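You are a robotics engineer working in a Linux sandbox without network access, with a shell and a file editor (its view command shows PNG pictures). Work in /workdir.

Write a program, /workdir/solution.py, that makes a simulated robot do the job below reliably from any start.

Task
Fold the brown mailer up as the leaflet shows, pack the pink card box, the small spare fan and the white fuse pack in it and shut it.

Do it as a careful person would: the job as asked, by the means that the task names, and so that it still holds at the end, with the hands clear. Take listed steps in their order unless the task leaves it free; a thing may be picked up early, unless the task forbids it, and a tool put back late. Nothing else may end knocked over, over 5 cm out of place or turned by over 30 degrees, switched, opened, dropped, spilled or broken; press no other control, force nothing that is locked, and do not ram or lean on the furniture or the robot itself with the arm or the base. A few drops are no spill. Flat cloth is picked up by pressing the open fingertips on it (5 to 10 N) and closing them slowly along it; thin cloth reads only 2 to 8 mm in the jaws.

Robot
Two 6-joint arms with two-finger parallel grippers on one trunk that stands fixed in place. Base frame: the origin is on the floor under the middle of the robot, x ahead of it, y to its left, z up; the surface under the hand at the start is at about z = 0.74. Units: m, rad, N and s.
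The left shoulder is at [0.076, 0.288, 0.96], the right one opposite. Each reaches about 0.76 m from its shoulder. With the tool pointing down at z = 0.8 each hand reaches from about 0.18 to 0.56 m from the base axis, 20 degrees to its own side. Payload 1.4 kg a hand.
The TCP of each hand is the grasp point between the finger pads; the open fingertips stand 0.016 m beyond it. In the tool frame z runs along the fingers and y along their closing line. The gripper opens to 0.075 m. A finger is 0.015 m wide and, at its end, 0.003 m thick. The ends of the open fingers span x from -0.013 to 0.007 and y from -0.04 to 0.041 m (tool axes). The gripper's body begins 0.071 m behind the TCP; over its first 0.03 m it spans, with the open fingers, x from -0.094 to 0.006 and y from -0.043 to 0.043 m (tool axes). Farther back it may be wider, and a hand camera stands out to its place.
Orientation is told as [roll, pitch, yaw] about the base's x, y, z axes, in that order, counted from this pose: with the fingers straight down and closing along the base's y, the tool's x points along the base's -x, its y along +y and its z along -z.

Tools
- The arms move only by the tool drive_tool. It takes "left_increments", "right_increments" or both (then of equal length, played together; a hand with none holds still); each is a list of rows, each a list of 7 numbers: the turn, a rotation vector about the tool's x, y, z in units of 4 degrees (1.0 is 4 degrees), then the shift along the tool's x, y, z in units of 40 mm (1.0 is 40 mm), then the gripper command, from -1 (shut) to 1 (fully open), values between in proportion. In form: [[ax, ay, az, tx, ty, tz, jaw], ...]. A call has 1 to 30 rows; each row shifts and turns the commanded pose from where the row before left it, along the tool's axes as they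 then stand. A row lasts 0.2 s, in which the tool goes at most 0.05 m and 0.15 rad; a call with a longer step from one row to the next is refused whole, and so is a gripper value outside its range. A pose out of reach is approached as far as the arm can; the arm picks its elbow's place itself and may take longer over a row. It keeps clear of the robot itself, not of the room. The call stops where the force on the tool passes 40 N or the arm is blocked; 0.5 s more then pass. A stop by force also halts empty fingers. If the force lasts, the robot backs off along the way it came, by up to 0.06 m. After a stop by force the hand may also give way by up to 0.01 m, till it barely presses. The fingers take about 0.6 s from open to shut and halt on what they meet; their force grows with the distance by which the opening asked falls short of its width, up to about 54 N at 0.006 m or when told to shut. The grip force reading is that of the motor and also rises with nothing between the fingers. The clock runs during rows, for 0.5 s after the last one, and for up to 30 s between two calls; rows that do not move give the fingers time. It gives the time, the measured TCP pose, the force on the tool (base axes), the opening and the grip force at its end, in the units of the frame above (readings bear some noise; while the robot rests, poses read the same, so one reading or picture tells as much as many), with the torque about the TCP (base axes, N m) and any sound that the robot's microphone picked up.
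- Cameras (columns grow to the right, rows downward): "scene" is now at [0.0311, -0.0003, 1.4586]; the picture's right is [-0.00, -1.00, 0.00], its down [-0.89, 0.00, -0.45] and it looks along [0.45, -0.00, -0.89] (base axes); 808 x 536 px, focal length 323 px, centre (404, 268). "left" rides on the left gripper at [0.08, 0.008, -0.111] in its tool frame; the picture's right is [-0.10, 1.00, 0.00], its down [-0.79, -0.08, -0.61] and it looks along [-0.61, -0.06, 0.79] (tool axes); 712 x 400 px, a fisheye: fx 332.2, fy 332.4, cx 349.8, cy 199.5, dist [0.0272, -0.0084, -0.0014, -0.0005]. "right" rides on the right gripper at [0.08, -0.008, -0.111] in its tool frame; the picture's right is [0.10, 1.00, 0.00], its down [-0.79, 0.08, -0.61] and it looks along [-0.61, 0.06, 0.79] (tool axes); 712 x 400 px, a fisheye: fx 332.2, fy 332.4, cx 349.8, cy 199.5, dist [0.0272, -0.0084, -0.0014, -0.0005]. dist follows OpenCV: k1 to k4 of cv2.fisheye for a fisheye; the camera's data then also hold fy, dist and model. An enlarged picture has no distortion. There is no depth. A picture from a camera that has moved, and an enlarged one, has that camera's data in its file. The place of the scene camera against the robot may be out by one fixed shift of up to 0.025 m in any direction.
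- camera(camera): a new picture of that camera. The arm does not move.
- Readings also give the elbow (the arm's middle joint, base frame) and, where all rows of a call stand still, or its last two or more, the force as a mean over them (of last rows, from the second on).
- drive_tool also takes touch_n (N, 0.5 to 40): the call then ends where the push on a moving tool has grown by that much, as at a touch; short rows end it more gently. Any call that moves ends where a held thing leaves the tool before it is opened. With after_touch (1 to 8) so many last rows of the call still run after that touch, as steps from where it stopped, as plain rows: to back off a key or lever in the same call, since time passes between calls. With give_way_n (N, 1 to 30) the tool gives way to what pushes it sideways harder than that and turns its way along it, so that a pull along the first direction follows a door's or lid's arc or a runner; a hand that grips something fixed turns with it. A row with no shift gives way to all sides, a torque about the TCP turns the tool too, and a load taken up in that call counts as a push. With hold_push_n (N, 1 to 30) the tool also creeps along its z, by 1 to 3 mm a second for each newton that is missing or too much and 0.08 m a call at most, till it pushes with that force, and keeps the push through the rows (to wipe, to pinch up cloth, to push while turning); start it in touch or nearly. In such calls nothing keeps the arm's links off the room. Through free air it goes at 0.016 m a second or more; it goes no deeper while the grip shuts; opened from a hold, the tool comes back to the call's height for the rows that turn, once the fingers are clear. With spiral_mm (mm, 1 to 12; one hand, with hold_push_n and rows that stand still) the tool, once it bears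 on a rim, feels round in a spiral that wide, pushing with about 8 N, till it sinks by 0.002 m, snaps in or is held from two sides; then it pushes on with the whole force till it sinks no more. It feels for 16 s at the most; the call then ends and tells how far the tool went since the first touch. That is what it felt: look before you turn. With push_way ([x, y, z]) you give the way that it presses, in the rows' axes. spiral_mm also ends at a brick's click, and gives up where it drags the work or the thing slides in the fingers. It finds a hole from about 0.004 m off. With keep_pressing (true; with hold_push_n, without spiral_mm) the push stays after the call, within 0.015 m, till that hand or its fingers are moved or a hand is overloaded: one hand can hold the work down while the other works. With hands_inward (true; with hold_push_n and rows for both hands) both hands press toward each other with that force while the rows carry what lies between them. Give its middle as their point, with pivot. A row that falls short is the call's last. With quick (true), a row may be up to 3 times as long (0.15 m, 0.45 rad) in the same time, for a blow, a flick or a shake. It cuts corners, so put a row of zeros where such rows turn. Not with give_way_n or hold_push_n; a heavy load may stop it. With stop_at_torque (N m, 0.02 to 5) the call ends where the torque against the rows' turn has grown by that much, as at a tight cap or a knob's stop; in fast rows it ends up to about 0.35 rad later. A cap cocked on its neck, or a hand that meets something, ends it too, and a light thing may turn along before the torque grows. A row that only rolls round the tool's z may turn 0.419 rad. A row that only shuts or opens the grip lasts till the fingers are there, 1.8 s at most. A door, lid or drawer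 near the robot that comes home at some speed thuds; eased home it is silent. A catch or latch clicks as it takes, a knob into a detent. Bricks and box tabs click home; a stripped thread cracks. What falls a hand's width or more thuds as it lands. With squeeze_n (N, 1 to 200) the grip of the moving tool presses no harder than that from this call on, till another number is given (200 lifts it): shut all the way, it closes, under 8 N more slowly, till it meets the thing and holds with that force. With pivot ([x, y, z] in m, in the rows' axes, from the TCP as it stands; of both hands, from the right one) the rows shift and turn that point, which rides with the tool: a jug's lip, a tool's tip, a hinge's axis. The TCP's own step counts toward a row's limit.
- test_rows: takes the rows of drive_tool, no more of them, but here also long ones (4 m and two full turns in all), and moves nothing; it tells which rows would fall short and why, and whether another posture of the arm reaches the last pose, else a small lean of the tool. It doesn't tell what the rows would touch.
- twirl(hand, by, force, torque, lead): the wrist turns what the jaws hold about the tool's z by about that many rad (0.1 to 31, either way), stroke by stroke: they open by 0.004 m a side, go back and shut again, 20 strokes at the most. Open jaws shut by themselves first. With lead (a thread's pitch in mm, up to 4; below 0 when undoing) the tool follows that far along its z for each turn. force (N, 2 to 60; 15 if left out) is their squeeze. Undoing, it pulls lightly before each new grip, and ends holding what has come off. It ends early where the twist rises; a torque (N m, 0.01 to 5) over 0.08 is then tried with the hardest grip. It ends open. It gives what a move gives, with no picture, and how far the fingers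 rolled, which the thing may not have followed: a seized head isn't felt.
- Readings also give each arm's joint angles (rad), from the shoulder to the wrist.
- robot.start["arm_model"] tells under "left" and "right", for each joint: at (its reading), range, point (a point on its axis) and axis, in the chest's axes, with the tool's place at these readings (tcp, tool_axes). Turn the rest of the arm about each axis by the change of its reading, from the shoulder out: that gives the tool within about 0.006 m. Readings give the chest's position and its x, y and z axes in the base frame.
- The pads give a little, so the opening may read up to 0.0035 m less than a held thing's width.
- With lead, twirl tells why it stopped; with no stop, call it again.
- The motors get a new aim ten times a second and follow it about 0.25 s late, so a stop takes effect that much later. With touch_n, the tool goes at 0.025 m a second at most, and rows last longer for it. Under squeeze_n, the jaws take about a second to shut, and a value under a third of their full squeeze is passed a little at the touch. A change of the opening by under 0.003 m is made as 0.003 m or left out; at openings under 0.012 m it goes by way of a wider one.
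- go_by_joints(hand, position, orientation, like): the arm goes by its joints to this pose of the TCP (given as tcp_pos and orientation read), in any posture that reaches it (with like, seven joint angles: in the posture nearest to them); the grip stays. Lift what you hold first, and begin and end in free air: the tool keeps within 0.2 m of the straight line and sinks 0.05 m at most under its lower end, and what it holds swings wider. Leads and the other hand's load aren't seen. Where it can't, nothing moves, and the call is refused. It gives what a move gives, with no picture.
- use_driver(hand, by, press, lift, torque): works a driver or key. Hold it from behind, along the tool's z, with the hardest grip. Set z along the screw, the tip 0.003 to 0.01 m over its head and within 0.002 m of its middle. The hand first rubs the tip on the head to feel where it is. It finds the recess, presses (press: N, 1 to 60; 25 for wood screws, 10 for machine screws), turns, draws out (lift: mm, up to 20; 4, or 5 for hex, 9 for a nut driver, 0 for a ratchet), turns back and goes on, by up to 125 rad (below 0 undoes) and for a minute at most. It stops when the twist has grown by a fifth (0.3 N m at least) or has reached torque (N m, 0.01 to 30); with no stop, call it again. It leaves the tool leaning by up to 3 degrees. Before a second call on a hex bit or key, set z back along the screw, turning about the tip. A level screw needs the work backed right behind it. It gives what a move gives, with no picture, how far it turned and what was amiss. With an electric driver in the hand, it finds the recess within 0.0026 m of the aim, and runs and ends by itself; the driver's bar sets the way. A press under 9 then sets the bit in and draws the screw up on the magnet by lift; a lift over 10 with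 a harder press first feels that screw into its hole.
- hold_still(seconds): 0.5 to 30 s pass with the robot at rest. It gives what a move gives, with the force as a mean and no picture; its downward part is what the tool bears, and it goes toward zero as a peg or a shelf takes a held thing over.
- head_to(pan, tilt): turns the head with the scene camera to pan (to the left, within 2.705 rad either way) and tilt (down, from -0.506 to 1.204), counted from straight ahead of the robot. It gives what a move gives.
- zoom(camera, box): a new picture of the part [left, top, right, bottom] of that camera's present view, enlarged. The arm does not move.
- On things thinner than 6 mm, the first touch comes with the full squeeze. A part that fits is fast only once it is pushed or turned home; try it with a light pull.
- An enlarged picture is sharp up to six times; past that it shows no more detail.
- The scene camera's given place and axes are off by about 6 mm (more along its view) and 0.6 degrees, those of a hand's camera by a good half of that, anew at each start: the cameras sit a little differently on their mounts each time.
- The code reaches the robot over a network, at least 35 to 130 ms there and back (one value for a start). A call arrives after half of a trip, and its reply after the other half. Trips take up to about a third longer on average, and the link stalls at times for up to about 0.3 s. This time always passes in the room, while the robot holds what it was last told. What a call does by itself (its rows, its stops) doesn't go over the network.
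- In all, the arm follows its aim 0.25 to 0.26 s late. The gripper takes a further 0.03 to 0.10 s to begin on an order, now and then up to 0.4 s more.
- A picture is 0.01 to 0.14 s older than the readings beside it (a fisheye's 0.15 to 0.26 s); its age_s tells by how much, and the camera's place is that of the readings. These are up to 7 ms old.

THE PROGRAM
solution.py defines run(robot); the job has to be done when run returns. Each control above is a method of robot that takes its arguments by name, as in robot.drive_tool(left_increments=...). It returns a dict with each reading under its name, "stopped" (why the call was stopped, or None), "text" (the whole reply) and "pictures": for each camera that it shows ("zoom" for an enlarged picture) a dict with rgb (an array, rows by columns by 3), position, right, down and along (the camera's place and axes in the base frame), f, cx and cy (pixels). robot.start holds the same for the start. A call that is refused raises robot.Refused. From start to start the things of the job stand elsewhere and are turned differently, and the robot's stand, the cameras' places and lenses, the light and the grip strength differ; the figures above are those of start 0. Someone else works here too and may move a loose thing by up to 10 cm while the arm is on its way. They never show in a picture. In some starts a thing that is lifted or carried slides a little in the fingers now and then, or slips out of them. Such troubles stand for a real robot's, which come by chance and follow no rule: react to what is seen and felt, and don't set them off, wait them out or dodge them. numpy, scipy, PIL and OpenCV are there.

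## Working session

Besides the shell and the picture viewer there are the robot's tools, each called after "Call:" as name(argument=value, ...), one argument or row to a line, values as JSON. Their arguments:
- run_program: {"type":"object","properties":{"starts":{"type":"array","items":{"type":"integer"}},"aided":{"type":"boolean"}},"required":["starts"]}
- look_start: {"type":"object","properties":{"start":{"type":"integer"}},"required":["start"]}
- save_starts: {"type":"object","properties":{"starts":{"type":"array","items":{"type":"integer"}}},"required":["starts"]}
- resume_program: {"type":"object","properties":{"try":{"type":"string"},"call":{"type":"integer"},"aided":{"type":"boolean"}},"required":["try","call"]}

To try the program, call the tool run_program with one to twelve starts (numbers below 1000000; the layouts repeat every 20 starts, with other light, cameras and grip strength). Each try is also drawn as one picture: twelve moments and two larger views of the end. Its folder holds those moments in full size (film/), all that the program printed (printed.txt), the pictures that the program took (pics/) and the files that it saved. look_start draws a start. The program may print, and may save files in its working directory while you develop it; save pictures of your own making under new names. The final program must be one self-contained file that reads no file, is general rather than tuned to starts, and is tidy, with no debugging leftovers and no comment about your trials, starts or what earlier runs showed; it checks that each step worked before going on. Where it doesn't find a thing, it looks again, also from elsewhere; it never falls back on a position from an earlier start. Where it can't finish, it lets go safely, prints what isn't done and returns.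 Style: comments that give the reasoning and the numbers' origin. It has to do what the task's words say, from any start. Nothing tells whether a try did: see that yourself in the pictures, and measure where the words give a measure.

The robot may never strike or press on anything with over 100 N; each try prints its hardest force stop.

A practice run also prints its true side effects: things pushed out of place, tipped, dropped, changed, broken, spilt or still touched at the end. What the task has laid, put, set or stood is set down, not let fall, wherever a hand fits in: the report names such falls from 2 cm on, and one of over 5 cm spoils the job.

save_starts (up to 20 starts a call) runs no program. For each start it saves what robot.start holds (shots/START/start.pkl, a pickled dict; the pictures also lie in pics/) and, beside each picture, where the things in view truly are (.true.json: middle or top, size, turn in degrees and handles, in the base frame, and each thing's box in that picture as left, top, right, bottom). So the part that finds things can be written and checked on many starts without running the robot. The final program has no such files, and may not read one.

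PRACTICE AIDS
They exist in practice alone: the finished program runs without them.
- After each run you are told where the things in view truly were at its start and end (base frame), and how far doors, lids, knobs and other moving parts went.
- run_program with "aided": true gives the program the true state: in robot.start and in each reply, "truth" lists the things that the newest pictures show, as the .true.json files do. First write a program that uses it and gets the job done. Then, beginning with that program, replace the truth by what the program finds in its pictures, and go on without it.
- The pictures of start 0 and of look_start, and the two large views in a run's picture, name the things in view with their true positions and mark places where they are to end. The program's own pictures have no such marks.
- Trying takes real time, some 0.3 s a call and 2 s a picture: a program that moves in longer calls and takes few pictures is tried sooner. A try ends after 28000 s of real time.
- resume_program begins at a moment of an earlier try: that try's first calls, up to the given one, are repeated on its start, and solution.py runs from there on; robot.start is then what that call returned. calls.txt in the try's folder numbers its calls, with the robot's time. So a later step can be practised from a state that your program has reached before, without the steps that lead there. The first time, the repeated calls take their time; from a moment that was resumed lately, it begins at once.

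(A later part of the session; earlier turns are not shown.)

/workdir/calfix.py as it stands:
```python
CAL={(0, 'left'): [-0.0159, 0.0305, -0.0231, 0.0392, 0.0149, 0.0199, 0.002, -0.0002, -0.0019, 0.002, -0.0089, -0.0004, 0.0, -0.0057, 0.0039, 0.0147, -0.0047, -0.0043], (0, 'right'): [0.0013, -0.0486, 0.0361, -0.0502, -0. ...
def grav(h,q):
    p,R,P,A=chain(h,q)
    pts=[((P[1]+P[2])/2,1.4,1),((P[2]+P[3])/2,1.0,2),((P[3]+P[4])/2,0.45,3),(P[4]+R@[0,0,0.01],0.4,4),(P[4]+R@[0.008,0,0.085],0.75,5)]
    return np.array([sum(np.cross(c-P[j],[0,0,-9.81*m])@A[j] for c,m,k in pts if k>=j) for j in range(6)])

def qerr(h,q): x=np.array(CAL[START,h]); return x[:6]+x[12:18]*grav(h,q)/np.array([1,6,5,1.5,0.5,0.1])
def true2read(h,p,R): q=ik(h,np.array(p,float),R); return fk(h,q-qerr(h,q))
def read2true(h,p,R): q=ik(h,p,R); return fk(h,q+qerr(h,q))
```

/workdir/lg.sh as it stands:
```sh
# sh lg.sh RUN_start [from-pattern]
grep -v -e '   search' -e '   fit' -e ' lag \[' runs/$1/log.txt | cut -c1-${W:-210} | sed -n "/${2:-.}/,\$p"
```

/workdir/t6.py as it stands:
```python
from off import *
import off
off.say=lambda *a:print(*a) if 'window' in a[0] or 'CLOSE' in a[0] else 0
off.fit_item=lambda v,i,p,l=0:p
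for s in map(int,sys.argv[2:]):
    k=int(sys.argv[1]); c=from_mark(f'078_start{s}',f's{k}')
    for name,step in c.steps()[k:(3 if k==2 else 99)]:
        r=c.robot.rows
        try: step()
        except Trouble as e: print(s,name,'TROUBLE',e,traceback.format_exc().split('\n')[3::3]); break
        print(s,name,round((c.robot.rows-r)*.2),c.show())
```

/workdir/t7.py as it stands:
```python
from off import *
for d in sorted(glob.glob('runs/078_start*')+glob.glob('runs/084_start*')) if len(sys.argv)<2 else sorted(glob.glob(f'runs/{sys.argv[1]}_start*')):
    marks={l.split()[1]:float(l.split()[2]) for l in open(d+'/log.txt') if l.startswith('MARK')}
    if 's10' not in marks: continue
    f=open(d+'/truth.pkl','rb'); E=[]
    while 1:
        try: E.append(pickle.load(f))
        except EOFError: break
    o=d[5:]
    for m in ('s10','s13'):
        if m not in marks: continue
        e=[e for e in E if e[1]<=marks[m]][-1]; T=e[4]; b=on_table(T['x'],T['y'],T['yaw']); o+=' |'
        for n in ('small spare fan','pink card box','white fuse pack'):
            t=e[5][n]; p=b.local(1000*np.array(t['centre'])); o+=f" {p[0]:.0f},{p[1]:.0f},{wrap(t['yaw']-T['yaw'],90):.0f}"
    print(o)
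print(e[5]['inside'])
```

Call:
run_program(
  starts=[1,12,15,17,18,19,31,25,22,24,26,29],
  aided=true,
)

```text
start 1: the program ran to its end; ended at 1235 s after 489 calls; force stops 0; side effects: none; picture: runs/085_start1/film.png
truly, at the start (base frame, m): brown mailer middle [0.552, -0.088, 0.741], turned 70.0 degrees; pink card box middle [0.397, -0.379, 0.748], turned -32.0 degrees; brown mailer inside top [0.548, -0.087, 0.743], turned 70.0 degrees; small spare fan middle [0.401, 0.22, 0.748], turned -72.0 degrees; brown mailer tuck flap middle [0.324, -0.007, 0.741], turned to -0.0 degrees (shut 90.0, open 0.0); brown mailer lid middle [0.397, -0.033, 0.741], turned to -0.0 degrees (shut 90.0, open 0.0); brown mailer left lid wing middle [0.364, -0.127, 0.741], turned to 0.0 degrees (shut 90.0, open 0.0); brown mailer right lid wing middle [0.431, 0.061, 0.741], turned to 0.0 degrees (shut 90.0, open 0.0); brown mailer left back ear middle [0.439, -0.162, 0.741], turned to 0.0 degrees (shut 90.0, open 0.0); brown mailer left inner wall middle [0.489, -0.266, 0.741], turned to -0.0 degrees (shut 90.0, open 0.0); brown mailer left wall top middle [0.501, -0.234, 0.741], turned to -0.0 degrees (shut 90.0, open 0.0); brown mailer left outer wall middle [0.512, -0.201, 0.741], turned to -0.0 degrees (shut 90.0, open 0.0); brown mailer back wall middle [0.474, -0.06, 0.741], turned to -0.0 degrees (shut 90.0, open 0.0); brown mailer right back ear middle [0.511, 0.041, 0.741], turned to 0.0 degrees (shut 90.0, open 0.0); brown mailer left front ear middle [0.593, -0.216, 0.741], turned to -0.0 degrees (shut 90.0, open 0.0); brown mailer right outer wall middle [0.592, 0.025, 0.741], turned to -0.0 degrees (shut 90.0, open 0.0)
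truly, at the end (base frame, m): brown mailer middle [0.467, -0.022, 0.741], turned -91.0 degrees; pink card box middle [0.47, -0.034, 0.751], turned 0.0 degrees; brown mailer inside top [0.471, -0.022, 0.743], turned -91.0 degrees; small spare fan middle [0.468, 0.017, 0.751], turned 91.0 degrees; white fuse pack middle [0.71, -0.34, 0.748], turned -43.0 degrees
truly, parts that move: brown mailer tuck flap turns from 90 (shut) to 0 (open) degrees: -0 at the start, -0 to 0.4 on the way, 0.2 at the end; brown mailer lid turns from 90 (shut) to 0 (open) degrees: -0 at the start, -61.7 to 3.8 on the way, -24.6 at the end; brown mailer left lid wing turns from 90 (shut) to 0 (open) degrees: 0 at the start, 0 to 0.2 on the way, 0.1 at the end; brown mailer right lid wing turns from 90 (shut) to 0 (open) degrees: 0 at the start, 0 to 5.6 on the way, 0.7 at the end; brown mailer left back ear turns from 90 (shut) to 0 (open) degrees: 0 at the start, -73 to 148.7 on the way, 89.4 at the end; brown mailer left inner wall turns from 90 (shut) to 0 (open) degrees: -0 at the start, -1.4 to 111.2 on the way, 98.2 at the end; brown mailer left wall top turns from 90 (shut) to 0 (open) degrees: -0 at the start, -1.2 to 99.3 on the way, 81.1 at the end; brown mailer left outer wall turns from 90 (shut) to 0 (open) degrees: -0 at the start, -0 to 90.4 on the way, 89.6 at the end
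Stopped because there is no way to move the white fuse pack aside. Not done: pack the white fuse pack, fold the right wing, fold the left wing, bend the tuck, shut the lid

start 12: the program ran to its end; ended at 1591 s after 607 calls; force stops 0; side effects: none; picture: runs/085_start12/film.png
truly, at the start (base frame, m): brown mailer middle [0.495, -0.156, 0.741], turned 31.0 degrees; pink card box middle [0.505, -0.424, 0.748], turned 88.0 degrees; brown mailer inside top [0.493, -0.153, 0.743], turned 31.0 degrees; small spare fan middle [0.351, 0.165, 0.748], turned -77.0 degrees; white fuse pack middle [0.404, -0.495, 0.748], turned 62.0 degrees; brown mailer left lid wing middle [0.324, -0.068, 0.741], turned to 0.0 degrees (shut 90.0, open 0.0); brown mailer tuck flap middle [0.369, 0.051, 0.741], turned to -0.0 degrees (shut 90.0, open 0.0); brown mailer lid middle [0.41, -0.016, 0.741], turned to -0.0 degrees (shut 90.0, open 0.0); brown mailer left back ear middle [0.361, -0.142, 0.741], turned to 0.0 degrees (shut 90.0, open 0.0); brown mailer back wall middle [0.452, -0.085, 0.741], turned to -0.0 degrees (shut 90.0, open 0.0); brown mailer left inner wall middle [0.334, -0.254, 0.741], turned to -0.0 degrees (shut 90.0, open 0.0); brown mailer left wall top middle [0.363, -0.237, 0.741], turned to -0.0 degrees (shut 90.0, open 0.0); brown mailer left front ear middle [0.445, -0.282, 0.741], turned to -0.0 degrees (shut 90.0, open 0.0); brown mailer right lid wing middle [0.495, 0.036, 0.741], turned to 0.0 degrees (shut 90.0, open 0.0); brown mailer left outer wall middle [0.392, -0.218, 0.741], turned to -0.0 degrees (shut 90.0, open 0.0); brown mailer right back ear middle [0.545, -0.031, 0.741], turned to 0.0 degrees (shut 90.0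, open 0.0)
truly, at the end (base frame, m): small spare fan middle [0.475, 0.04, 0.751], turned 46.0 degrees
truly, parts that move: brown mailer left lid wing turns from 90 (shut) to 0 (open) degrees: 0 at the start, -1.3 to 146.5 on the way, 89.1 at the end; brown mailer tuck flap turns from 90 (shut) to 0 (open) degrees: -0 at the start, -0 to 125.2 on the way, 88.1 at the end; brown mailer lid turns from 90 (shut) to 0 (open) degrees: -0 at the start, -55.7 to 91.5 on the way, 91.4 at the end; brown mailer left back ear turns from 90 (shut) to 0 (open) degrees: 0 at the start, -56.1 to 143.2 on the way, 89.4 at the end; brown mailer back wall turns from 90 (shut) to 0 (open) degrees: -0 at the start, -0.2 to 146.9 on the way, 91.2 at the end; brown mailer left inner wall turns from 90 (shut) to 0 (open) degrees: -0 at the start, -0 to 111.6 on the way, 98.5 at the end; brown mailer left wall top turns from 90 (shut) to 0 (open) degrees: -0 at the start, -0 to 99.3 on the way, 80.8 at the end; brown mailer left front ear turns from 90 (shut) to 0 (open) degrees: -0 at the start, -9 to 156.5 on the way, 89.5 at the end

start 15: the program ran to its end; ended at 1834 s after 657 calls; force stops 0; side effects: none; picture: runs/085_start15/film.png
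truly, at the start (base frame, m): brown mailer middle [0.503, -0.023, 0.741], turned 105.0 degrees; pink card box middle [0.444, -0.353, 0.748], turned -113.0 degrees; brown mailer inside top [0.5, -0.024, 0.743], turned 105.0 degrees; small spare fan middle [0.427, 0.279, 0.748], turned 68.0 degrees; white fuse pack middle [0.409, -0.243, 0.748], turned -173.0 degrees; brown mailer right lid wing middle [0.319, 0.03, 0.741], turned to 0.0 degrees (shut 90.0, open 0.0); brown mailer right back ear middle [0.396, 0.059, 0.741], turned to 0.0 degrees (shut 90.0, open 0.0); brown mailer tuck flap middle [0.27, -0.087, 0.741], turned to -0.0 degrees (shut 90.0, open 0.0); brown mailer lid middle [0.345, -0.067, 0.741], turned to -0.0 degrees (shut 90.0, open 0.0); brown mailer back wall middle [0.423, -0.045, 0.741], turned to -0.0 degrees (shut 90.0, open 0.0); brown mailer right outer wall middle [0.472, 0.093, 0.741], turned to -0.0 degrees (shut 90.0, open 0.0); brown mailer right wall top middle [0.463, 0.126, 0.741], turned to -0.0 degrees (shut 90.0, open 0.0); brown mailer right inner wall middle [0.454, 0.159, 0.741], turned to -0.0 degrees (shut 90.0, open 0.0); brown mailer left lid wing middle [0.371, -0.163, 0.741], turned to 0.0 degrees (shut 90.0, open 0.0); brown mailer left back ear middle [0.453, -0.148, 0.741], turned to 0.0 degrees (shut 90.0, open 0.0); brown mailer right front ear middle [0.554, 0.102, 0.741], turned to -0.0 degrees (shut 90.0, open 0.0)
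truly, at the end (base frame, m): brown mailer middle [0.453, 0.014, 0.741], turned -137.0 degrees; small spare fan middle [0.481, 0.042, 0.751], turned 133.0 degrees
truly, parts that move: brown mailer right lid wing turns from 90 (shut) to 0 (open) degrees: 0 at the start, -0.2 to 149.6 on the way, 89.1 at the end; brown mailer right back ear turns from 90 (shut) to 0 (open) degrees: 0 at the start, -27.8 to 142.6 on the way, 89.5 at the end; brown mailer tuck flap turns from 90 (shut) to 0 (open) degrees: -0 at the start, -0 to 123.1 on the way, 88.2 at the end; brown mailer lid turns from 90 (shut) to 0 (open) degrees: -0 at the start, -47.5 to 91.5 on the way, 91.4 at the end; brown mailer back wall turns from 90 (shut) to 0 (open) degrees: -0 at the start, -0.3 to 144.4 on the way, 91.2 at the end; brown mailer right outer wall turns from 90 (shut) to 0 (open) degrees: -0 at the start, -0.3 to 90.4 on the way, 89.7 at the end; brown mailer right wall top turns from 90 (shut) to 0 (open) degrees: -0 at the start, -0 to 91.4 on the way, 79.2 at the end; brown mailer right inner wall turns from 90 (shut) to 0 (open) degrees: -0 at the start, -0 to 110.8 on the way, 100 at the end

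start 17: the program ran to its end; ended at 1515 s after 563 calls; force stops 0; side effects: none; picture: runs/085_start17/film.png
truly, at the start (base frame, m): brown mailer middle [0.467, 0.0, 0.741], turned -180.0 degrees; pink card box middle [0.389, -0.376, 0.748], turned -175.0 degrees; brown mailer inside top [0.467, -0.004, 0.743], turned -180.0 degrees; small spare fan middle [0.363, 0.191, 0.748], turned 70.0 degrees; white fuse pack middle [0.623, -0.276, 0.748], turned -121.0 degrees; brown mailer right lid wing middle [0.368, -0.164, 0.741], turned to 0.0 degrees (shut 90.0, open 0.0); brown mailer tuck flap middle [0.468, -0.242, 0.741], turned to -0.0 degrees (shut 90.0, open 0.0); brown mailer right back ear middle [0.36, -0.082, 0.741], turned to 0.0 degrees (shut 90.0, open 0.0); brown mailer lid middle [0.468, -0.164, 0.741], turned to -0.0 degrees (shut 90.0, open 0.0); brown mailer right inner wall middle [0.278, 0.0, 0.741], turned to -0.0 degrees (shut 90.0, open 0.0); brown mailer right wall top middle [0.312, 0.0, 0.741], turned to -0.0 degrees (shut 90.0, open 0.0); brown mailer right front ear middle [0.359, 0.082, 0.741], turned to -0.0 degrees (shut 90.0, open 0.0); brown mailer back wall middle [0.467, -0.083, 0.741], turned to -0.0 degrees (shut 90.0, open 0.0); brown mailer right outer wall middle [0.347, 0.0, 0.741], turned to -0.0 degrees (shut 90.0, open 0.0); brown mailer left lid wing middle [0.568, -0.163, 0.741], turned to 0.0 degrees (shut 90.0, open 0.0); brown mailer front wall middle [0.467, 0.083, 0.741], turned to 0.0 degrees (shut 90.0, open 0.0)
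truly, at the end (base frame, m): brown mailer middle [0.45, 0.011, 0.741], turned -136.0 degrees; small spare fan middle [0.478, 0.043, 0.751], turned 135.0 degrees
truly, parts that move: brown mailer right lid wing turns from 90 (shut) to 0 (open) degrees: 0 at the start, 0 to 147.4 on the way, 89.1 at the end; brown mailer tuck flap turns from 90 (shut) to 0 (open) degrees: -0 at the start, -0 to 124.7 on the way, 88.1 at the end; brown mailer right back ear turns from 90 (shut) to 0 (open) degrees: 0 at the start, -48.6 to 139.7 on the way, 89.4 at the end; brown mailer lid turns from 90 (shut) to 0 (open) degrees: -0 at the start, -52.5 to 91.5 on the way, 91.5 at the end; brown mailer right inner wall turns from 90 (shut) to 0 (open) degrees: -0 at the start, -0 to 106.8 on the way, 98.9 at the end; brown mailer right wall top turns from 90 (shut) to 0 (open) degrees: -0 at the start, -0 to 93.7 on the way, 80.3 at the end; brown mailer right front ear turns from 90 (shut) to 0 (open) degrees: -0 at the start, -6.6 to 155.8 on the way, 89.5 at the end; brown mailer back wall turns from 90 (shut) to 0 (open) degrees: -0 at the start, -0 to 143 on the way, 91.2 at the end

start 18: the program ran to its end; ended at 1493 s after 543 calls; force stops 0; side effects: none; picture: runs/085_start18/film.png
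truly, at the start (base frame, m): brown mailer middle [0.443, -0.079, 0.741], turned -79.0 degrees; pink card box middle [0.512, -0.384, 0.748], turned 74.0 degrees; brown mailer inside top [0.447, -0.078, 0.743], turned -79.0 degrees; small spare fan middle [0.504, 0.238, 0.748], turned 119.0 degrees; white fuse pack middle [0.614, -0.256, 0.748], turned 56.0 degrees; brown mailer right front ear middle [0.383, -0.2, 0.741], turned to -0.0 degrees (shut 90.0, open 0.0); brown mailer left front ear middle [0.343, 0.012, 0.741], turned to -0.0 degrees (shut 90.0, open 0.0); brown mailer front wall middle [0.362, -0.094, 0.741], turned to 0.0 degrees (shut 90.0, open 0.0); brown mailer left wall top middle [0.415, 0.073, 0.741], turned to -0.0 degrees (shut 90.0, open 0.0); brown mailer left outer wall middle [0.421, 0.039, 0.741], turned to -0.0 degrees (shut 90.0, open 0.0); brown mailer right outer wall middle [0.465, -0.197, 0.741], turned to -0.0 degrees (shut 90.0, open 0.0); brown mailer left inner wall middle [0.409, 0.106, 0.741], turned to -0.0 degrees (shut 90.0, open 0.0); brown mailer right wall top middle [0.472, -0.231, 0.741], turned to -0.0 degrees (shut 90.0, open 0.0); brown mailer right inner wall middle [0.478, -0.265, 0.741], turned to -0.0 degrees (shut 90.0, open 0.0); brown mailer left back ear middle [0.504, 0.042, 0.741], turned to 0.0 degrees (shut 90.0, open 0.0); brown mailer right back ear middle [0.543, -0.17, 0.741], turned to 0.0 degrees (shut 90.0, open 0.0)
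truly, at the end (base frame, m): brown mailer middle [0.462, 0.002, 0.741], turned -135.0 degrees; small spare fan middle [0.491, 0.031, 0.751], turned -135.0 degrees
truly, parts that move: brown mailer right front ear turns from 90 (shut) to 0 (open) degrees: -0 at the start, -6.6 to 157.4 on the way, 89.5 at the end; brown mailer left front ear turns from 90 (shut) to 0 (open) degrees: -0 at the start, -6.6 to 151.7 on the way, 89.5 at the end; brown mailer front wall turns from 90 (shut) to 0 (open) degrees: 0 at the start, 0 to 138.1 on the way, 89.2 at the end; brown mailer left wall top turns from 90 (shut) to 0 (open) degrees: -0 at the start, -0 to 99.3 on the way, 81.1 at the end; brown mailer left outer wall turns from 90 (shut) to 0 (open) degrees: -0 at the start, -0 to 90.4 on the way, 89.6 at the end; brown mailer right outer wall turns from 90 (shut) to 0 (open) degrees: -0 at the start, -0 to 90.4 on the way, 89.6 at the end; brown mailer left inner wall turns from 90 (shut) to 0 (open) degrees: -0 at the start, -0 to 110.3 on the way, 98.2 at the end; brown mailer right wall top turns from 90 (shut) to 0 (open) degrees: -0 at the start, -0 to 99 on the way, 81.3 at the end

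start 19: the program ran to its end; ended at 1427 s after 515 calls; force stops 0; side effects: none; picture: runs/085_start19/film.png
truly, at the start (base frame, m): brown mailer middle [0.425, 0.045, 0.741], turned -94.0 degrees; pink card box middle [0.346, -0.231, 0.748], turned 136.0 degrees; brown mailer inside top [0.429, 0.045, 0.743], turned -94.0 degrees; small spare fan middle [0.514, 0.412, 0.748], turned -67.0 degrees; white fuse pack middle [0.506, -0.248, 0.748], turned 169.0 degrees; brown mailer left front ear middle [0.35, 0.158, 0.741], turned to -0.0 degrees (shut 90.0, open 0.0); brown mailer left outer wall middle [0.433, 0.165, 0.741], turned to -0.0 degrees (shut 90.0, open 0.0); brown mailer left wall top middle [0.435, 0.199, 0.741], turned to -0.0 degrees (shut 90.0, open 0.0); brown mailer left inner wall middle [0.437, 0.233, 0.741], turned to -0.0 degrees (shut 90.0, open 0.0); brown mailer front wall middle [0.342, 0.05, 0.741], turned to 0.0 degrees (shut 90.0, open 0.0); brown mailer left back ear middle [0.513, 0.147, 0.741], turned to 0.0 degrees (shut 90.0, open 0.0); brown mailer right front ear middle [0.337, -0.057, 0.741], turned to -0.0 degrees (shut 90.0, open 0.0); brown mailer right inner wall middle [0.413, -0.143, 0.741], turned to -0.0 degrees (shut 90.0, open 0.0); brown mailer right wall top middle [0.415, -0.11, 0.741], turned to -0.0 degrees (shut 90.0, open 0.0); brown mailer right outer wall middle [0.417, -0.075, 0.741], turned to -0.0 degrees (shut 90.0, open 0.0); brown mailer back wall middle [0.508, 0.04, 0.741], turned to -0.0 degrees (shut 90.0, open 0.0)
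truly, at the end (base frame, m): brown mailer middle [0.451, 0.009, 0.741], turned -135.0 degrees; small spare fan middle [0.479, 0.038, 0.751], turned 45.0 degrees; brown mailer right wall top middle [0.391, -0.051, 0.805], turned to 79.9 degrees (shut 90.0, open 0.0)
truly, parts that move: brown mailer left front ear turns from 90 (shut) to 0 (open) degrees: -0 at the start, -5.4 to 154 on the way, 89.5 at the end; brown mailer left outer wall turns from 90 (shut) to 0 (open) degrees: -0 at the start, -0 to 90.4 on the way, 89.6 at the end; brown mailer left wall top turns from 90 (shut) to 0 (open) degrees: -0 at the start, -0 to 99.4 on the way, 80.9 at the end; brown mailer left inner wall turns from 90 (shut) to 0 (open) degrees: -0 at the start, -0 to 110.8 on the way, 98.4 at the end; brown mailer front wall turns from 90 (shut) to 0 (open) degrees: 0 at the start, 0 to 137.5 on the way, 89.2 at the end; brown mailer left back ear turns from 90 (shut) to 0 (open) degrees: 0 at the start, -28.2 to 152.8 on the way, 89.5 at the end; brown mailer right front ear turns from 90 (shut) to 0 (open) degrees: -0 at the start, -5.4 to 157.6 on the way, 89.5 at the end; brown mailer right inner wall turns from 90 (shut) to 0 (open) degrees: -0 at the start, -0 to 111.8 on the way, 99.4 at the end

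start 31: the program ran to its end; ended at 1406 s after 518 calls; force stops 0; side effects: none; picture: runs/085_start31/film.png
truly, at the start (base frame, m): brown mailer middle [0.397, -0.076, 0.741], turned -106.0 degrees; pink card box middle [0.51, -0.309, 0.748], turned 96.0 degrees; brown mailer inside top [0.4, -0.077, 0.743], turned -106.0 degrees; small spare fan middle [0.408, 0.207, 0.748], turned -53.0 degrees; white fuse pack middle [0.453, -0.454, 0.748], turned 42.0 degrees; brown mailer left front ear middle [0.347, 0.05, 0.741], turned to -0.0 degrees (shut 90.0, open 0.0); brown mailer right inner wall middle [0.346, -0.258, 0.741], turned to -0.0 degrees (shut 90.0, open 0.0); brown mailer front wall middle [0.317, -0.054, 0.741], turned to 0.0 degrees (shut 90.0, open 0.0); brown mailer right wall top middle [0.355, -0.225, 0.741], turned to -0.0 degrees (shut 90.0, open 0.0); brown mailer right outer wall middle [0.364, -0.191, 0.741], turned to -0.0 degrees (shut 90.0, open 0.0); brown mailer right front ear middle [0.289, -0.158, 0.741], turned to -0.0 degrees (shut 90.0, open 0.0); brown mailer left outer wall middle [0.429, 0.04, 0.741], turned to -0.0 degrees (shut 90.0, open 0.0); brown mailer left wall top middle [0.438, 0.073, 0.741], turned to -0.0 degrees (shut 90.0, open 0.0); brown mailer right back ear middle [0.446, -0.201, 0.741], turned to 0.0 degrees (shut 90.0, open 0.0); brown mailer left inner wall middle [0.447, 0.106, 0.741], turned to -0.0 degrees (shut 90.0, open 0.0); brown mailer left back ear middle [0.504, 0.006, 0.741], turned to 0.0 degrees (shut 90.0, open 0.0)
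truly, at the end (base frame, m): small spare fan middle [0.483, 0.035, 0.751], turned 45.0 degrees
truly, parts that move: brown mailer left front ear turns from 90 (shut) to 0 (open) degrees: -0 at the start, -9 to 150.7 on the way, 89.5 at the end; brown mailer right inner wall turns from 90 (shut) to 0 (open) degrees: -0 at the start, -0 to 110.5 on the way, 97.7 at the end; brown mailer front wall turns from 90 (shut) to 0 (open) degrees: 0 at the start, 0 to 139.3 on the way, 89.2 at the end; brown mailer right wall top turns from 90 (shut) to 0 (open) degrees: -0 at the start, -0 to 99.1 on the way, 81.6 at the end; brown mailer right outer wall turns from 90 (shut) to 0 (open) degrees: -0 at the start, -0.1 to 90.4 on the way, 89.6 at the end; brown mailer right front ear turns from 90 (shut) to 0 (open) degrees: -0 at the start, -9 to 152.6 on the way, 89.5 at the end; brown mailer left outer wall turns from 90 (shut) to 0 (open) degrees: -0 at the start, -0 to 90.4 on the way, 89.6 at the end; brown mailer left wall top turns from 90 (shut) to 0 (open) degrees: -0 at the start, -0 to 99.3 on the way, 80.7 at the end

start 25: the program ran to its end; ended at 1742 s after 631 calls; force stops 0; side effects: none; picture: runs/085_start25/film.png
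truly, at the start (base frame, m): brown mailer middle [0.531, 0.004, 0.741], turned 63.0 degrees; pink card box middle [0.449, -0.449, 0.748], turned 75.0 degrees; brown mailer inside top [0.528, 0.006, 0.743], turned 63.0 degrees; small spare fan middle [0.471, 0.259, 0.748], turned -20.0 degrees; white fuse pack middle [0.481, -0.349, 0.748], turned 32.0 degrees; brown mailer tuck flap middle [0.315, 0.113, 0.741], turned to -0.0 degrees (shut 90.0, open 0.0); brown mailer left lid wing middle [0.34, -0.011, 0.741], turned to 0.0 degrees (shut 90.0, open 0.0); brown mailer lid middle [0.385, 0.078, 0.741], turned to -0.0 degrees (shut 90.0, open 0.0); brown mailer left inner wall middle [0.446, -0.164, 0.741], turned to -0.0 degrees (shut 90.0, open 0.0); brown mailer left wall top middle [0.462, -0.134, 0.741], turned to -0.0 degrees (shut 90.0, open 0.0); brown mailer left back ear middle [0.41, -0.055, 0.741], turned to 0.0 degrees (shut 90.0, open 0.0); brown mailer back wall middle [0.457, 0.042, 0.741], turned to -0.0 degrees (shut 90.0, open 0.0); brown mailer left outer wall middle [0.477, -0.103, 0.741], turned to -0.0 degrees (shut 90.0, open 0.0); brown mailer right lid wing middle [0.43, 0.167, 0.741], turned to 0.0 degrees (shut 90.0, open 0.0); brown mailer left front ear middle [0.556, -0.129, 0.741], turned to -0.0 degrees (shut 90.0, open 0.0); brown mailer right back ear middle [0.507, 0.137, 0.741], turned to 0.0 degrees (shut 90.0, open 0.0)
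truly, at the end (base frame, m): brown mailer middle [0.466, 0.012, 0.741], turned -136.0 degrees; small spare fan middle [0.495, 0.04, 0.751], turned 44.0 degrees
truly, parts that move: brown mailer tuck flap turns from 90 (shut) to 0 (open) degrees: -0 at the start, -0 to 125.9 on the way, 88.1 at the end; brown mailer left lid wing turns from 90 (shut) to 0 (open) degrees: 0 at the start, -1.4 to 147.8 on the way, 89.1 at the end; brown mailer lid turns from 90 (shut) to 0 (open) degrees: -0 at the start, -51.8 to 91.5 on the way, 91.5 at the end; brown mailer left inner wall turns from 90 (shut) to 0 (open) degrees: -0 at the start, -0 to 107.6 on the way, 98 at the end; brown mailer left wall top turns from 90 (shut) to 0 (open) degrees: -0 at the start, -0 to 98.8 on the way, 81.3 at the end; brown mailer left back ear turns from 90 (shut) to 0 (open) degrees: 0 at the start, -43.4 to 142.9 on the way, 89.4 at the end; brown mailer back wall turns from 90 (shut) to 0 (open) degrees: -0 at the start, -0.1 to 142.8 on the way, 91.2 at the end; brown mailer left outer wall turns from 90 (shut) to 0 (open) degrees: -0 at the start, -0.1 to 90.4 on the way, 89.6 at the end

start 22: the program ran to its end; ended at 1390 s after 513 calls; force stops 0; side effects: none; picture: runs/085_start22/film.png
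truly, at the start (base frame, m): brown mailer middle [0.496, -0.114, 0.741], turned -109.0 degrees; pink card box middle [0.568, -0.359, 0.748], turned 101.0 degrees; brown mailer inside top [0.5, -0.116, 0.743], turned -109.0 degrees; small spare fan middle [0.45, 0.184, 0.748], turned 99.0 degrees; white fuse pack middle [0.49, -0.401, 0.748], turned -113.0 degrees; brown mailer right inner wall middle [0.433, -0.292, 0.741], turned to -0.0 degrees (shut 90.0, open 0.0); brown mailer right front ear middle [0.383, -0.189, 0.741], turned to -0.0 degrees (shut 90.0, open 0.0); brown mailer left front ear middle [0.455, 0.014, 0.741], turned to -0.0 degrees (shut 90.0, open 0.0); brown mailer right wall top middle [0.445, -0.26, 0.741], turned to -0.0 degrees (shut 90.0, open 0.0); brown mailer front wall middle [0.418, -0.087, 0.741], turned to 0.0 degrees (shut 90.0, open 0.0); brown mailer right outer wall middle [0.456, -0.227, 0.741], turned to -0.0 degrees (shut 90.0, open 0.0); brown mailer right back ear middle [0.537, -0.243, 0.741], turned to 0.0 degrees (shut 90.0, open 0.0); brown mailer left outer wall middle [0.536, -0.001, 0.741], turned to -0.0 degrees (shut 90.0, open 0.0); brown mailer left wall top middle [0.547, 0.032, 0.741], turned to -0.0 degrees (shut 90.0, open 0.0); brown mailer left inner wall middle [0.558, 0.064, 0.741], turned to -0.0 degrees (shut 90.0, open 0.0); brown mailer back wall middle [0.574, -0.142, 0.741], turned to -0.0 degrees (shut 90.0, open 0.0)
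truly, at the end (base frame, m): small spare fan middle [0.48, 0.034, 0.751], turned -135.0 degrees
truly, parts that move: brown mailer right inner wall turns from 90 (shut) to 0 (open) degrees: -0 at the start, -0 to 110.1 on the way, 97.9 at the end; brown mailer right front ear turns from 90 (shut) to 0 (open) degrees: -0 at the start, -6.5 to 155.1 on the way, 89.5 at the end; brown mailer left front ear turns from 90 (shut) to 0 (open) degrees: -0 at the start, -6.5 to 152.3 on the way, 89.5 at the end; brown mailer right wall top turns from 90 (shut) to 0 (open) degrees: -0 at the start, -0 to 99.2 on the way, 81.4 at the end; brown mailer front wall turns from 90 (shut) to 0 (open) degrees: 0 at the start, 0 to 138.1 on the way, 89.2 at the end; brown mailer right outer wall turns from 90 (shut) to 0 (open) degrees: -0 at the start, -0.2 to 90.3 on the way, 89.6 at the end; brown mailer right back ear turns from 90 (shut) to 0 (open) degrees: 0 at the start, -45.5 to 148 on the way, 89.4 at the end; brown mailer left outer wall turns from 90 (shut) to 0 (open) degrees: -0 at the start, -0 to 90.4 on the way, 89.6 at the end

start 24: the program ran to its end; ended at 1422 s after 523 calls; force stops 0; side effects: none; picture: runs/085_start24/film.png
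truly, at the start (base frame, m): brown mailer middle [0.486, -0.054, 0.741], turned -121.0 degrees; pink card box middle [0.372, -0.32, 0.748], turned 64.0 degrees; brown mailer inside top [0.489, -0.056, 0.743], turned -121.0 degrees; small spare fan middle [0.439, 0.221, 0.748], turned 102.0 degrees; white fuse pack middle [0.474, -0.374, 0.748], turned 49.0 degrees; brown mailer front wall middle [0.415, -0.011, 0.741], turned to 0.0 degrees (shut 90.0, open 0.0); brown mailer right front ear middle [0.36, -0.104, 0.741], turned to -0.0 degrees (shut 90.0, open 0.0); brown mailer left front ear middle [0.471, 0.081, 0.741], turned to -0.0 degrees (shut 90.0, open 0.0); brown mailer right inner wall middle [0.388, -0.216, 0.741], turned to -0.0 degrees (shut 90.0, open 0.0); brown mailer right wall top middle [0.406, -0.186, 0.741], turned to -0.0 degrees (shut 90.0, open 0.0); brown mailer right outer wall middle [0.424, -0.157, 0.741], turned to -0.0 degrees (shut 90.0, open 0.0); brown mailer right back ear middle [0.5, -0.188, 0.741], turned to 0.0 degrees (shut 90.0, open 0.0); brown mailer left outer wall middle [0.547, 0.049, 0.741], turned to -0.0 degrees (shut 90.0, open 0.0); brown mailer left wall top middle [0.565, 0.079, 0.741], turned to -0.0 degrees (shut 90.0, open 0.0); brown mailer left inner wall middle [0.583, 0.108, 0.741], turned to -0.0 degrees (shut 90.0, open 0.0); brown mailer back wall middle [0.557, -0.096, 0.741], turned to -0.0 degrees (shut 90.0, open 0.0)
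truly, at the end (base frame, m): brown mailer middle [0.455, 0.006, 0.741], turned -136.0 degrees; small spare fan middle [0.488, 0.035, 0.751], turned -135.0 degrees
truly, parts that move: brown mailer front wall turns from 90 (shut) to 0 (open) degrees: 0 at the start, 0 to 138.1 on the way, 89.2 at the end; brown mailer right front ear turns from 90 (shut) to 0 (open) degrees: -0 at the start, -6.5 to 155.7 on the way, 89.5 at the end; brown mailer left front ear turns from 90 (shut) to 0 (open) degrees: -0 at the start, -6.5 to 152.2 on the way, 89.5 at the end; brown mailer right inner wall turns from 90 (shut) to 0 (open) degrees: -0 at the start, -0 to 110.1 on the way, 99.2 at the end; brown mailer right wall top turns from 90 (shut) to 0 (open) degrees: -0 at the start, -0 to 94.3 on the way, 80 at the end; brown mailer right outer wall turns from 90 (shut) to 0 (open) degrees: -0 at the start, -0 to 90.3 on the way, 89.6 at the end; brown mailer right back ear turns from 90 (shut) to 0 (open) degrees: 0 at the start, -37.5 to 141.3 on the way, 89.4 at the end; brown mailer left outer wall turns from 90 (shut) to 0 (open) degrees: -0 at the start, -0 to 90.4 on the way, 89.6 at the end

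start 26: the program ran to its end; ended at 1440 s after 531 calls; force stops 0; side effects: none; picture: runs/085_start26/film.png
truly, at the start (base frame, m): brown mailer middle [0.467, -0.125, 0.741], turned -107.0 degrees; pink card box middle [0.669, -0.423, 0.748], turned 92.0 degrees; brown mailer inside top [0.471, -0.126, 0.743], turned -107.0 degrees; small spare fan middle [0.424, 0.159, 0.748], turned -3.0 degrees; white fuse pack middle [0.498, -0.367, 0.748], turned -152.0 degrees; brown mailer left front ear middle [0.42, 0.002, 0.741], turned to -0.0 degrees (shut 90.0, open 0.0); brown mailer right front ear middle [0.357, -0.204, 0.741], turned to -0.0 degrees (shut 90.0, open 0.0); brown mailer front wall middle [0.388, -0.101, 0.741], turned to 0.0 degrees (shut 90.0, open 0.0); brown mailer right inner wall middle [0.412, -0.305, 0.741], turned to -0.0 degrees (shut 90.0, open 0.0); brown mailer right wall top middle [0.422, -0.273, 0.741], turned to -0.0 degrees (shut 90.0, open 0.0); brown mailer right outer wall middle [0.432, -0.24, 0.741], turned to -0.0 degrees (shut 90.0, open 0.0); brown mailer left outer wall middle [0.502, -0.01, 0.741], turned to -0.0 degrees (shut 90.0, open 0.0); brown mailer left wall top middle [0.512, 0.023, 0.741], turned to -0.0 degrees (shut 90.0, open 0.0); brown mailer left inner wall middle [0.522, 0.056, 0.741], turned to -0.0 degrees (shut 90.0, open 0.0); brown mailer right back ear middle [0.514, -0.251, 0.741], turned to 0.0 degrees (shut 90.0, open 0.0); brown mailer left back ear middle [0.576, -0.046, 0.741], turned to 0.0 degrees (shut 90.0, open 0.0)
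truly, at the end (base frame, m): brown mailer middle [0.447, 0.01, 0.741], turned -136.0 degrees; small spare fan middle [0.476, 0.039, 0.751], turned 134.0 degrees
truly, parts that move: brown mailer left front ear turns from 90 (shut) to 0 (open) degrees: -0 at the start, -6.3 to 156.2 on the way, 89.5 at the end; brown mailer right front ear turns from 90 (shut) to 0 (open) degrees: -0 at the start, -6.3 to 156 on the way, 89.5 at the end; brown mailer front wall turns from 90 (shut) to 0 (open) degrees: 0 at the start, 0 to 138 on the way, 89.2 at the end; brown mailer right inner wall turns from 90 (shut) to 0 (open) degrees: -0 at the start, -0 to 112.4 on the way, 98.4 at the end; brown mailer right wall top turns from 90 (shut) to 0 (open) degrees: -0 at the start, -0 to 97.5 on the way, 80.8 at the end; brown mailer right outer wall turns from 90 (shut) to 0 (open) degrees: -0 at the start, -0.2 to 90.4 on the way, 89.6 at the end; brown mailer left outer wall turns from 90 (shut) to 0 (open) degrees: -0 at the start, -0 to 90 on the way, 89.6 at the end; brown mailer left wall top turns from 90 (shut) to 0 (open) degrees: -0 at the start, -0.1 to 98.3 on the way, 80.5 at the end

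start 29: the program ran to its end; ended at 1036 s after 373 calls; force stops 0; side effects: none; picture: runs/085_start29/film.png
truly, at the start (base frame, m): brown mailer middle [0.414, -0.111, 0.741], turned -77.0 degrees; pink card box middle [0.468, -0.408, 0.748], turned 129.0 degrees; brown mailer inside top [0.418, -0.11, 0.743], turned -77.0 degrees; small spare fan middle [0.421, 0.352, 0.748], turned -177.0 degrees; white fuse pack middle [0.573, -0.284, 0.748], turned 74.0 degrees; brown mailer left front ear middle [0.311, -0.024, 0.741], turned to -0.0 degrees (shut 90.0, open 0.0); brown mailer right front ear middle [0.359, -0.234, 0.741], turned to -0.0 degrees (shut 90.0, open 0.0); brown mailer left inner wall middle [0.372, 0.073, 0.741], turned to -0.0 degrees (shut 90.0, open 0.0); brown mailer left wall top middle [0.38, 0.04, 0.741], turned to -0.0 degrees (shut 90.0, open 0.0); brown mailer left outer wall middle [0.388, 0.006, 0.741], turned to -0.0 degrees (shut 90.0, open 0.0); brown mailer front wall middle [0.334, -0.129, 0.741], turned to 0.0 degrees (shut 90.0, open 0.0); brown mailer right outer wall middle [0.441, -0.228, 0.741], turned to -0.0 degrees (shut 90.0, open 0.0); brown mailer right wall top middle [0.449, -0.262, 0.741], turned to -0.0 degrees (shut 90.0, open 0.0); brown mailer right inner wall middle [0.456, -0.295, 0.741], turned to -0.0 degrees (shut 90.0, open 0.0); brown mailer left back ear middle [0.47, 0.012, 0.741], turned to 0.0 degrees (shut 90.0, open 0.0); brown mailer right back ear middle [0.518, -0.197, 0.741], turned to 0.0 degrees (shut 90.0, open 0.0)
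truly, at the end (base frame, m): brown mailer middle [0.489, 0.055, 0.741], turned -92.0 degrees; pink card box middle [0.489, -0.011, 0.765], turned -176.0 degrees; brown mailer inside top [0.493, 0.055, 0.743], turned -92.0 degrees; small spare fan middle [0.421, 0.352, 0.748], turned -177.0 degrees; white fuse pack middle [0.376, -0.365, 0.748], turned 91.0 degrees
truly, parts that move: brown mailer left front ear turns from 90 (shut) to 0 (open) degrees: -0 at the start, -7.8 to 155.9 on the way, 89.5 at the end; brown mailer right front ear turns from 90 (shut) to 0 (open) degrees: -0 at the start, -7.8 to 156.2 on the way, 89.4 at the end; brown mailer left inner wall turns from 90 (shut) to 0 (open) degrees: -0 at the start, -0 to 110.6 on the way, 99 at the end; brown mailer left wall top turns from 90 (shut) to 0 (open) degrees: -0 at the start, -0 to 99.3 on the way, 80.3 at the end; brown mailer left outer wall turns from 90 (shut) to 0 (open) degrees: -0 at the start, -0 to 90.4 on the way, 89.6 at the end; brown mailer front wall turns from 90 (shut) to 0 (open) degrees: 0 at the start, 0 to 138.7 on the way, 89.1 at the end; brown mailer right outer wall turns from 90 (shut) to 0 (open) degrees: -0 at the start, -0 to 90.4 on the way, 89.6 at the end; brown mailer right wall top turns from 90 (shut) to 0 (open) degrees: -0 at the start, -0 to 99.1 on the way, 93.9 at the end
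Stopped because the mailer does not look as it should. Not done: pack the pink card box, pack the small spare fan, pack the white fuse pack, fold the right wing, fold the left wing, bend the tuck, shut the lid
```

```bash
cd /workdir; grep -c TROUBLE runs/085_start*/log.txt; grep -A1 TROUBLE runs/085_start*/log.txt | cut -c1-230; python3 t7.py 085
```

```text
runs/085_start1/log.txt:5
runs/085_start12/log.txt:1
runs/085_start15/log.txt:0
runs/085_start17/log.txt:3
runs/085_start18/log.txt:1
runs/085_start19/log.txt:0
runs/085_start22/log.txt:1
runs/085_start24/log.txt:0
runs/085_start25/log.txt:1
runs/085_start26/log.txt:1
runs/085_start29/log.txt:5
runs/085_start31/log.txt:0
runs/085_start1/log.txt:1209 TROUBLE the white fuse pack is no longer where it was l[-488,-263,208] g55.8 F[0,0,-1] r[346,177,63] g62.3 F[0,4,0] 
runs/085_start1/log.txt-['attempt:2054', '<lambda>:2035', 'pack:1977', 'put_in:1993', 'set_aside:1953', 'pick:1903']
--
runs/085_start1/log.txt:1221 TROUBLE there is no way to move the white fuse pack aside l[-488,-263,208] g55.8 F[2,0,-1] r[451,-249,209] g75.0 F[1,-1,0] 
runs/085_start1/log.txt-['attempt:2054', '<lambda>:2035', 'pack:1977', 'put_in:1993', 'set_aside:1951']
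--
runs/085_start1/log.txt:1221 TROUBLE there is no way to move the white fuse pack aside l[-488,-263,208] g55.8 F[2,0,-1] r[451,-249,209] g75.0 F[1,-1,0] 
runs/085_start1/log.txt-['attempt:2054', '<lambda>:2035', 'pack:1977', 'put_in:1993', 'set_aside:1951']
--
runs/085_start1/log.txt:1221 TROUBLE there is no way to move the white fuse pack aside l[-488,-263,208] g55.8 F[2,0,-1] r[451,-249,209] g75.0 F[1,-1,0] 
runs/085_start1/log.txt-['attempt:2054', '<lambda>:2035', 'pack:1977', 'put_in:1993', 'set_aside:1951']
--
runs/085_start1/log.txt:1221 TROUBLE there is no way to move the white fuse pack aside l[-488,-263,208] g55.8 F[2,0,-1] r[451,-249,209] g75.0 F[1,-1,0] 
runs/085_start1/log.txt-['attempt:2054', '<lambda>:2035', 'pack:1977', 'put_in:1993', 'set_aside:1951']
--
runs/085_start12/log.txt:263 TROUBLE stopped in row 5 (left hand): the held thing left the tool l[103,390,28] g19.1 F[1,-1,0] r[-402,-123,215] g75.0 F[0,-1,0] 
runs/085_start12/log.txt-['attempt:2054', 'clear_the_middle:1966', 'set_aside:1955', 'travel:875', 'move:822']
--
runs/085_start17/log.txt:366 TROUBLE an arm came too near the robot itself l[-5,-124,-2] g0.0 F[2,-2,0] r[-134,32,3] g0.0 F[5,-3,-2] x=404 y=4 yaw=-127
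runs/085_start17/log.txt-['attempt:2054', 'fold_front:1472', 'slide_blank:1284', 'stroke:1257', 'move:815']
--
runs/085_start17/log.txt:368 TROUBLE an arm came too near the robot itself l[-7,-125,-2] g0.0 F[1,0,-1] r[-134,31,3] g0.0 F[5,-2,-2] 
runs/085_start17/log.txt-['attempt:2054', 'let_go:2050', 'release:1389', 'move:815']
--
runs/085_start17/log.txt:1461 TROUBLE the lid does not stay shut l[-145,-501,214] g0.0 F[1,1,0] r[503,181,211] g75.0 F[1,-2,-1] 
runs/085_start17/log.txt-['attempt:2054', 'shut_lid:1836']
--
runs/085_start18/log.txt:1112 TROUBLE the small spare fan is not in the jaws l[-381,-52,32] g0.0 F[0,-1,2] r[444,-248,211] g51.3 F[-1,-1,0] 
runs/085_start18/log.txt-['attempt:2054', '<lambda>:2035', 'pack:1977', 'put_in:1995', 'pick:1909', 'check_grip:1916']
--
runs/085_start22/log.txt:21 TROUBLE stopped in row 3 (left hand): the arm was blocked l[-451,-446,209] g75.0 F[0,1,0] r[439,-151,211] g75.0 F[1,0,0] x=496 y=-114 yaw=-109
runs/085_start22/log.txt-['attempt:2054', 'calibrate:1044', 'travel:875', 'move:822']
--
runs/085_start25/log.txt:1688 TROUBLE the lid does not stay shut l[-132,-478,217] g0.0 F[0,0,0] r[507,178,211] g74.7 F[2,-4,-1] 
runs/085_start25/log.txt-['attempt:2054', 'shut_lid:1836']
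--
runs/085_start26/log.txt:1007 TROUBLE the pink card box is not in the jaws l[-416,-250,211] g25.7 F[0,-1,0] r[388,-42,32] g0.0 F[-1,1,3] 
runs/085_start26/log.txt-['attempt:2054', '<lambda>:2035', 'pack:1977', 'put_in:1995', 'pick:1909', 'check_grip:1916']
--
runs/085_start29/log.txt:1026 TROUBLE the mailer does not look as it should l[-488,-250,214] g26.3 F[0,-1,-1] r[453,-251,208] g50.7 F[2,0,0] 
runs/085_start29/log.txt-['attempt:2054', '<lambda>:2035', 'pack:1977', 'put_in:2017', 'look:993']
--
runs/085_start29/log.txt:1026 TROUBLE the mailer does not look as it should l[-488,-250,214] g26.3 F[0,-1,-1] r[453,-251,208] g50.7 F[2,0,0] 
runs/085_start29/log.txt-['attempt:2054', '<lambda>:2035', 'pack:1969', 'look:993']
--
runs/085_start29/log.txt:1026 TROUBLE the mailer does not look as it should l[-488,-250,214] g26.3 F[0,-1,-1] r[453,-251,208] g50.7 F[2,0,0] 
runs/085_start29/log.txt-['attempt:2054', '<lambda>:2035', 'pack:1969', 'look:993']
--
runs/085_start29/log.txt:1026 TROUBLE the mailer does not look as it should l[-488,-250,214] g26.3 F[0,-1,-1] r[453,-251,208] g50.7 F[2,0,0] 
runs/085_start29/log.txt-['attempt:2054', '<lambda>:2035', 'pack:1969', 'look:993']
--
runs/085_start29/log.txt:1026 TROUBLE the mailer does not look as it should l[-488,-250,214] g26.3 F[0,-1,-1] r[453,-251,208] g50.7 F[2,0,0] 
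runs/085_start29/log.txt-['attempt:2054', '<lambda>:2035', 'pack:1969', 'look:993']
085_start12 | -40,-1,1 9,-6,1 55,-2,-1 | -40,-1,1 9,-5,1 55,-1,-1
085_start15 | -40,-2,1 8,-5,0 51,-1,-1 | -40,0,0 8,-4,-1 50,-1,-1
085_start17 | -42,-4,1 7,-2,0 52,-0,-1 | -42,-4,1 7,-1,0 51,-1,-1
085_start18 | -40,-1,1 8,-5,1 54,-2,0 | -41,-1,1 8,-5,1 54,-2,0
085_start19 | -40,-1,0 7,-3,0 49,-2,-1 | -40,-1,0 8,-2,0 49,-1,0
085_start22 | -39,-2,1 9,-4,1 50,-1,1 | -39,-1,0 9,-5,0 50,-4,0
085_start24 | -44,1,0 7,-3,0 50,-0,-1 | -43,1,1 8,-3,-1 51,-1,-1
085_start25 | -40,-1,0 8,-0,1 54,-0,-1 | -39,0,0 9,1,1 55,1,-1
085_start26 | -41,-3,1 7,-5,1 50,-0,0 | -40,-1,1 8,-3,1 50,2,0
085_start31 | -44,-3,0 9,-9,1 52,-4,1 | -43,-2,0 9,-9,1 53,-5,0
{'name': 'brown mailer inside', 'top': [0.455, 0.001, 0.743], 'size': [0.132, 0.076], 'yaw': -135.0}
```

```bash
cd /workdir && sh lg.sh 085_start29 '== 6' | tail -70
```

```text
== 6 fold the left side
   seen #70 wrong0 n191 x=459(-13.8~0.1) y=44(-0.0~0.1) yaw=-100(-0.3~0.1)
   seen #71 wrong4 n97 x=459(-14.0~0.2) y=43(-0.6~0.2) yaw=-100(-0.3~0.1)
782 pinched wall r[86,0,31] g8.5 F[0,2,-2] back=88
797 carried r[85,0,31] g8.5 F[0,2,-3] x=472 y=-60 yaw=-80
   held [456.3 -62.5 -80.9]
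   seen #72 wrong18 n204 x=457(-14.6~0.1) y=-61(-0.7~0.1) yaw=-81(-1.2~0.1) back=89(+0.4~0.5) lid=-19(-0.5~1.1)
819 back_earL top l[60,29,19] g0.0 F[-2,1,-3] beL=144
   seen #73 wrong4 n221 x=456(-14.8~0.1) y=-62(-0.8~0.1) yaw=-81(-1.4~0.1) beL=89(+4.9~8.9) back=88(-0.4~0.4) lid=-17(+1.7~1.0)
858 front_earL top l[57,-38,23] g0.0 F[-4,4,-2] feL=156 beL=84
   seen #74 wrong0 n222 x=456(-15.1~0.1) y=-62(-1.5~0.1) yaw=-81(-1.3~0.1) feL=88(-3.3~10.0) back=88(-0.8~0.5) lid=-19(+2.1~1.0)
MARK earsL 878.9
   seen #75 wrong0 n192 x=451(-14.6~0.1) y=-60(-1.9~0.1) yaw=-81(-1.1~0.1) outerL=37(-27.8~0.2) back=86(-2.8~0.5) lid=-16(+4.7~1.1)
914 flap x=466 y=-58 feL=91 outerL=65 lid=-21
MARK flapL 915.8
931 side up z=3 tilt=2 innerL=3 topL=4 outerL=86 beL=89
935 roll 90 innerL=9 topL=81 outerL=90
939 roll 160 z=1 tilt=0 innerL=59 topL=99
942 squeeze (37.8, 58.0) l[86,4,18] g8.5 F[4,-3,0] feL=90 innerL=111 topL=69
946 light (11.1, 58.2) l[86,2,17] g9.2 F[4,-3,1] 
948 drag 12 (12.0, 57.9) l[86,0,13] g9.2 F[2,-2,-12] innerL=109 topL=71
   NOTE heard: click
949 drag 16 (12.0, 57.5) l[87,-1,10] g9.2 F[-1,2,-16] innerL=100 topL=80
   seen #76 wrong0 n167 x=451(-14.2~0.1) y=-60(-0.9~0.1) yaw=-81(-1.3~0.1) outerL=89(-0.3~0.3) topL=81(+0.8~10.0) innerL=99(+0.0~10.0) back=88(-0.8~0.5) lid=-19(+1.8~1.1)
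MARK s7 964.7
== 7 pack the pink card box
   seen #77 wrong0 n167 x=451(-14.2~0.1) y=-60(-0.9~0.1) yaw=-81(-1.2~0.1)
968 carried r[85,-1,31] g8.5 F[-1,0,-1] x=479 y=-18 yaw=-90
   held [464.3 -20.2 -90.1]
   seen #78 wrong10 n157 x=464(-14.6~0.1) y=-20(-0.9~0.1) yaw=-90(-0.3~0.1) back=89(-0.4~0.4) lid=-21(+0.2~1.0)
   covered 0 0 share 0.0
   item pink [ 450.7 -409.9  128.4] err [-17.3  -1.9] -0.6 z 0.0 tilt 0
   item pink [ 449.9 -411.2  128.3] err [-18.1  -3.2] -0.7 z 0.0 tilt 0
998 grip pink r[394,-16,28] g44.4 F[0,-1,3] innerR=97
1001 grip pink r[167,-35,34] g44.0 F[0,-3,2] 
   in hand 1.5 False z 2.0
   seen #84 wrong0 n210 x=464(-15.0~0.1) y=-19(-1.3~0.1) yaw=-90(-0.1~0.1)
1010 grip pink r[-5,13,59] g45.1 F[-3,5,-15] x=489 y=55 yaw=-92 topR=94 innerR=85
1012 grip pink r[-6,14,58] g45.5 F[-2,5,-16] 
   seen #85 wrong39457 n25 x=472(-17.5~0.4) y=-20(-74.7~8.0) yaw=-93(-0.5~0.3)
   seen #87 wrong18495 n10 x=641(+151.8~0.7) y=24(-31.0~0.5) yaw=30(+122.2~0.8)
1026 TROUBLE the mailer does not look as it should l[-488,-250,214] g26.3 F[0,-1,-1] r[453,-251,208] g50.7 F[2,0,0] 
['attempt:2054', '<lambda>:2035', 'pack:1977', 'put_in:2017', 'look:993']
   seen #88 wrong39379 n25 x=472(-17.5~0.4) y=-20(-74.7~8.0) yaw=-92(-0.5~0.3)
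   seen #90 wrong18529 n10 x=641(+151.7~0.7) y=24(-30.9~0.5) yaw=30(+122.3~0.8)
1026 TROUBLE the mailer does not look as it should l[-488,-250,214] g26.3 F[0,-1,-1] r[453,-251,208] g50.7 F[2,0,0] 
['attempt:2054', '<lambda>:2035', 'pack:1969', 'look:993']
   seen #91 wrong39404 n25 x=472(-17.5~0.4) y=-20(-74.7~8.0) yaw=-93(-0.5~0.3)
   seen #93 wrong18511 n10 x=641(+151.7~0.7) y=24(-31.1~0.5) yaw=31(+122.5~0.8)
1026 TROUBLE the mailer does not look as it should l[-488,-250,214] g26.3 F[0,-1,-1] r[453,-251,208] g50.7 F[2,0,0] 
['attempt:2054', '<lambda>:2035', 'pack:1969', 'look:993']
   seen #94 wrong39405 n25 x=472(-17.4~0.4) y=-20(-74.7~8.0) yaw=-93(-0.5~0.3)
   seen #96 wrong18524 n10 x=641(+151.8~0.7) y=24(-31.0~0.5) yaw=30(+122.3~0.8)
1026 TROUBLE the mailer does not look as it should l[-488,-250,214] g26.3 F[0,-1,-1] r[453,-251,208] g50.7 F[2,0,0] 
['attempt:2054', '<lambda>:2035', 'pack:1969', 'look:993']
   seen #97 wrong39403 n25 x=471(-17.5~0.4) y=-20(-74.7~8.0) yaw=-93(-0.6~0.3)
   seen #99 wrong18528 n10 x=641(+151.7~0.7) y=24(-30.9~0.5) yaw=30(+122.3~0.8)
1026 TROUBLE the mailer does not look as it should l[-488,-250,214] g26.3 F[0,-1,-1] r[453,-251,208] g50.7 F[2,0,0] 
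['attempt:2054', '<lambda>:2035', 'pack:1969', 'look:993']
```

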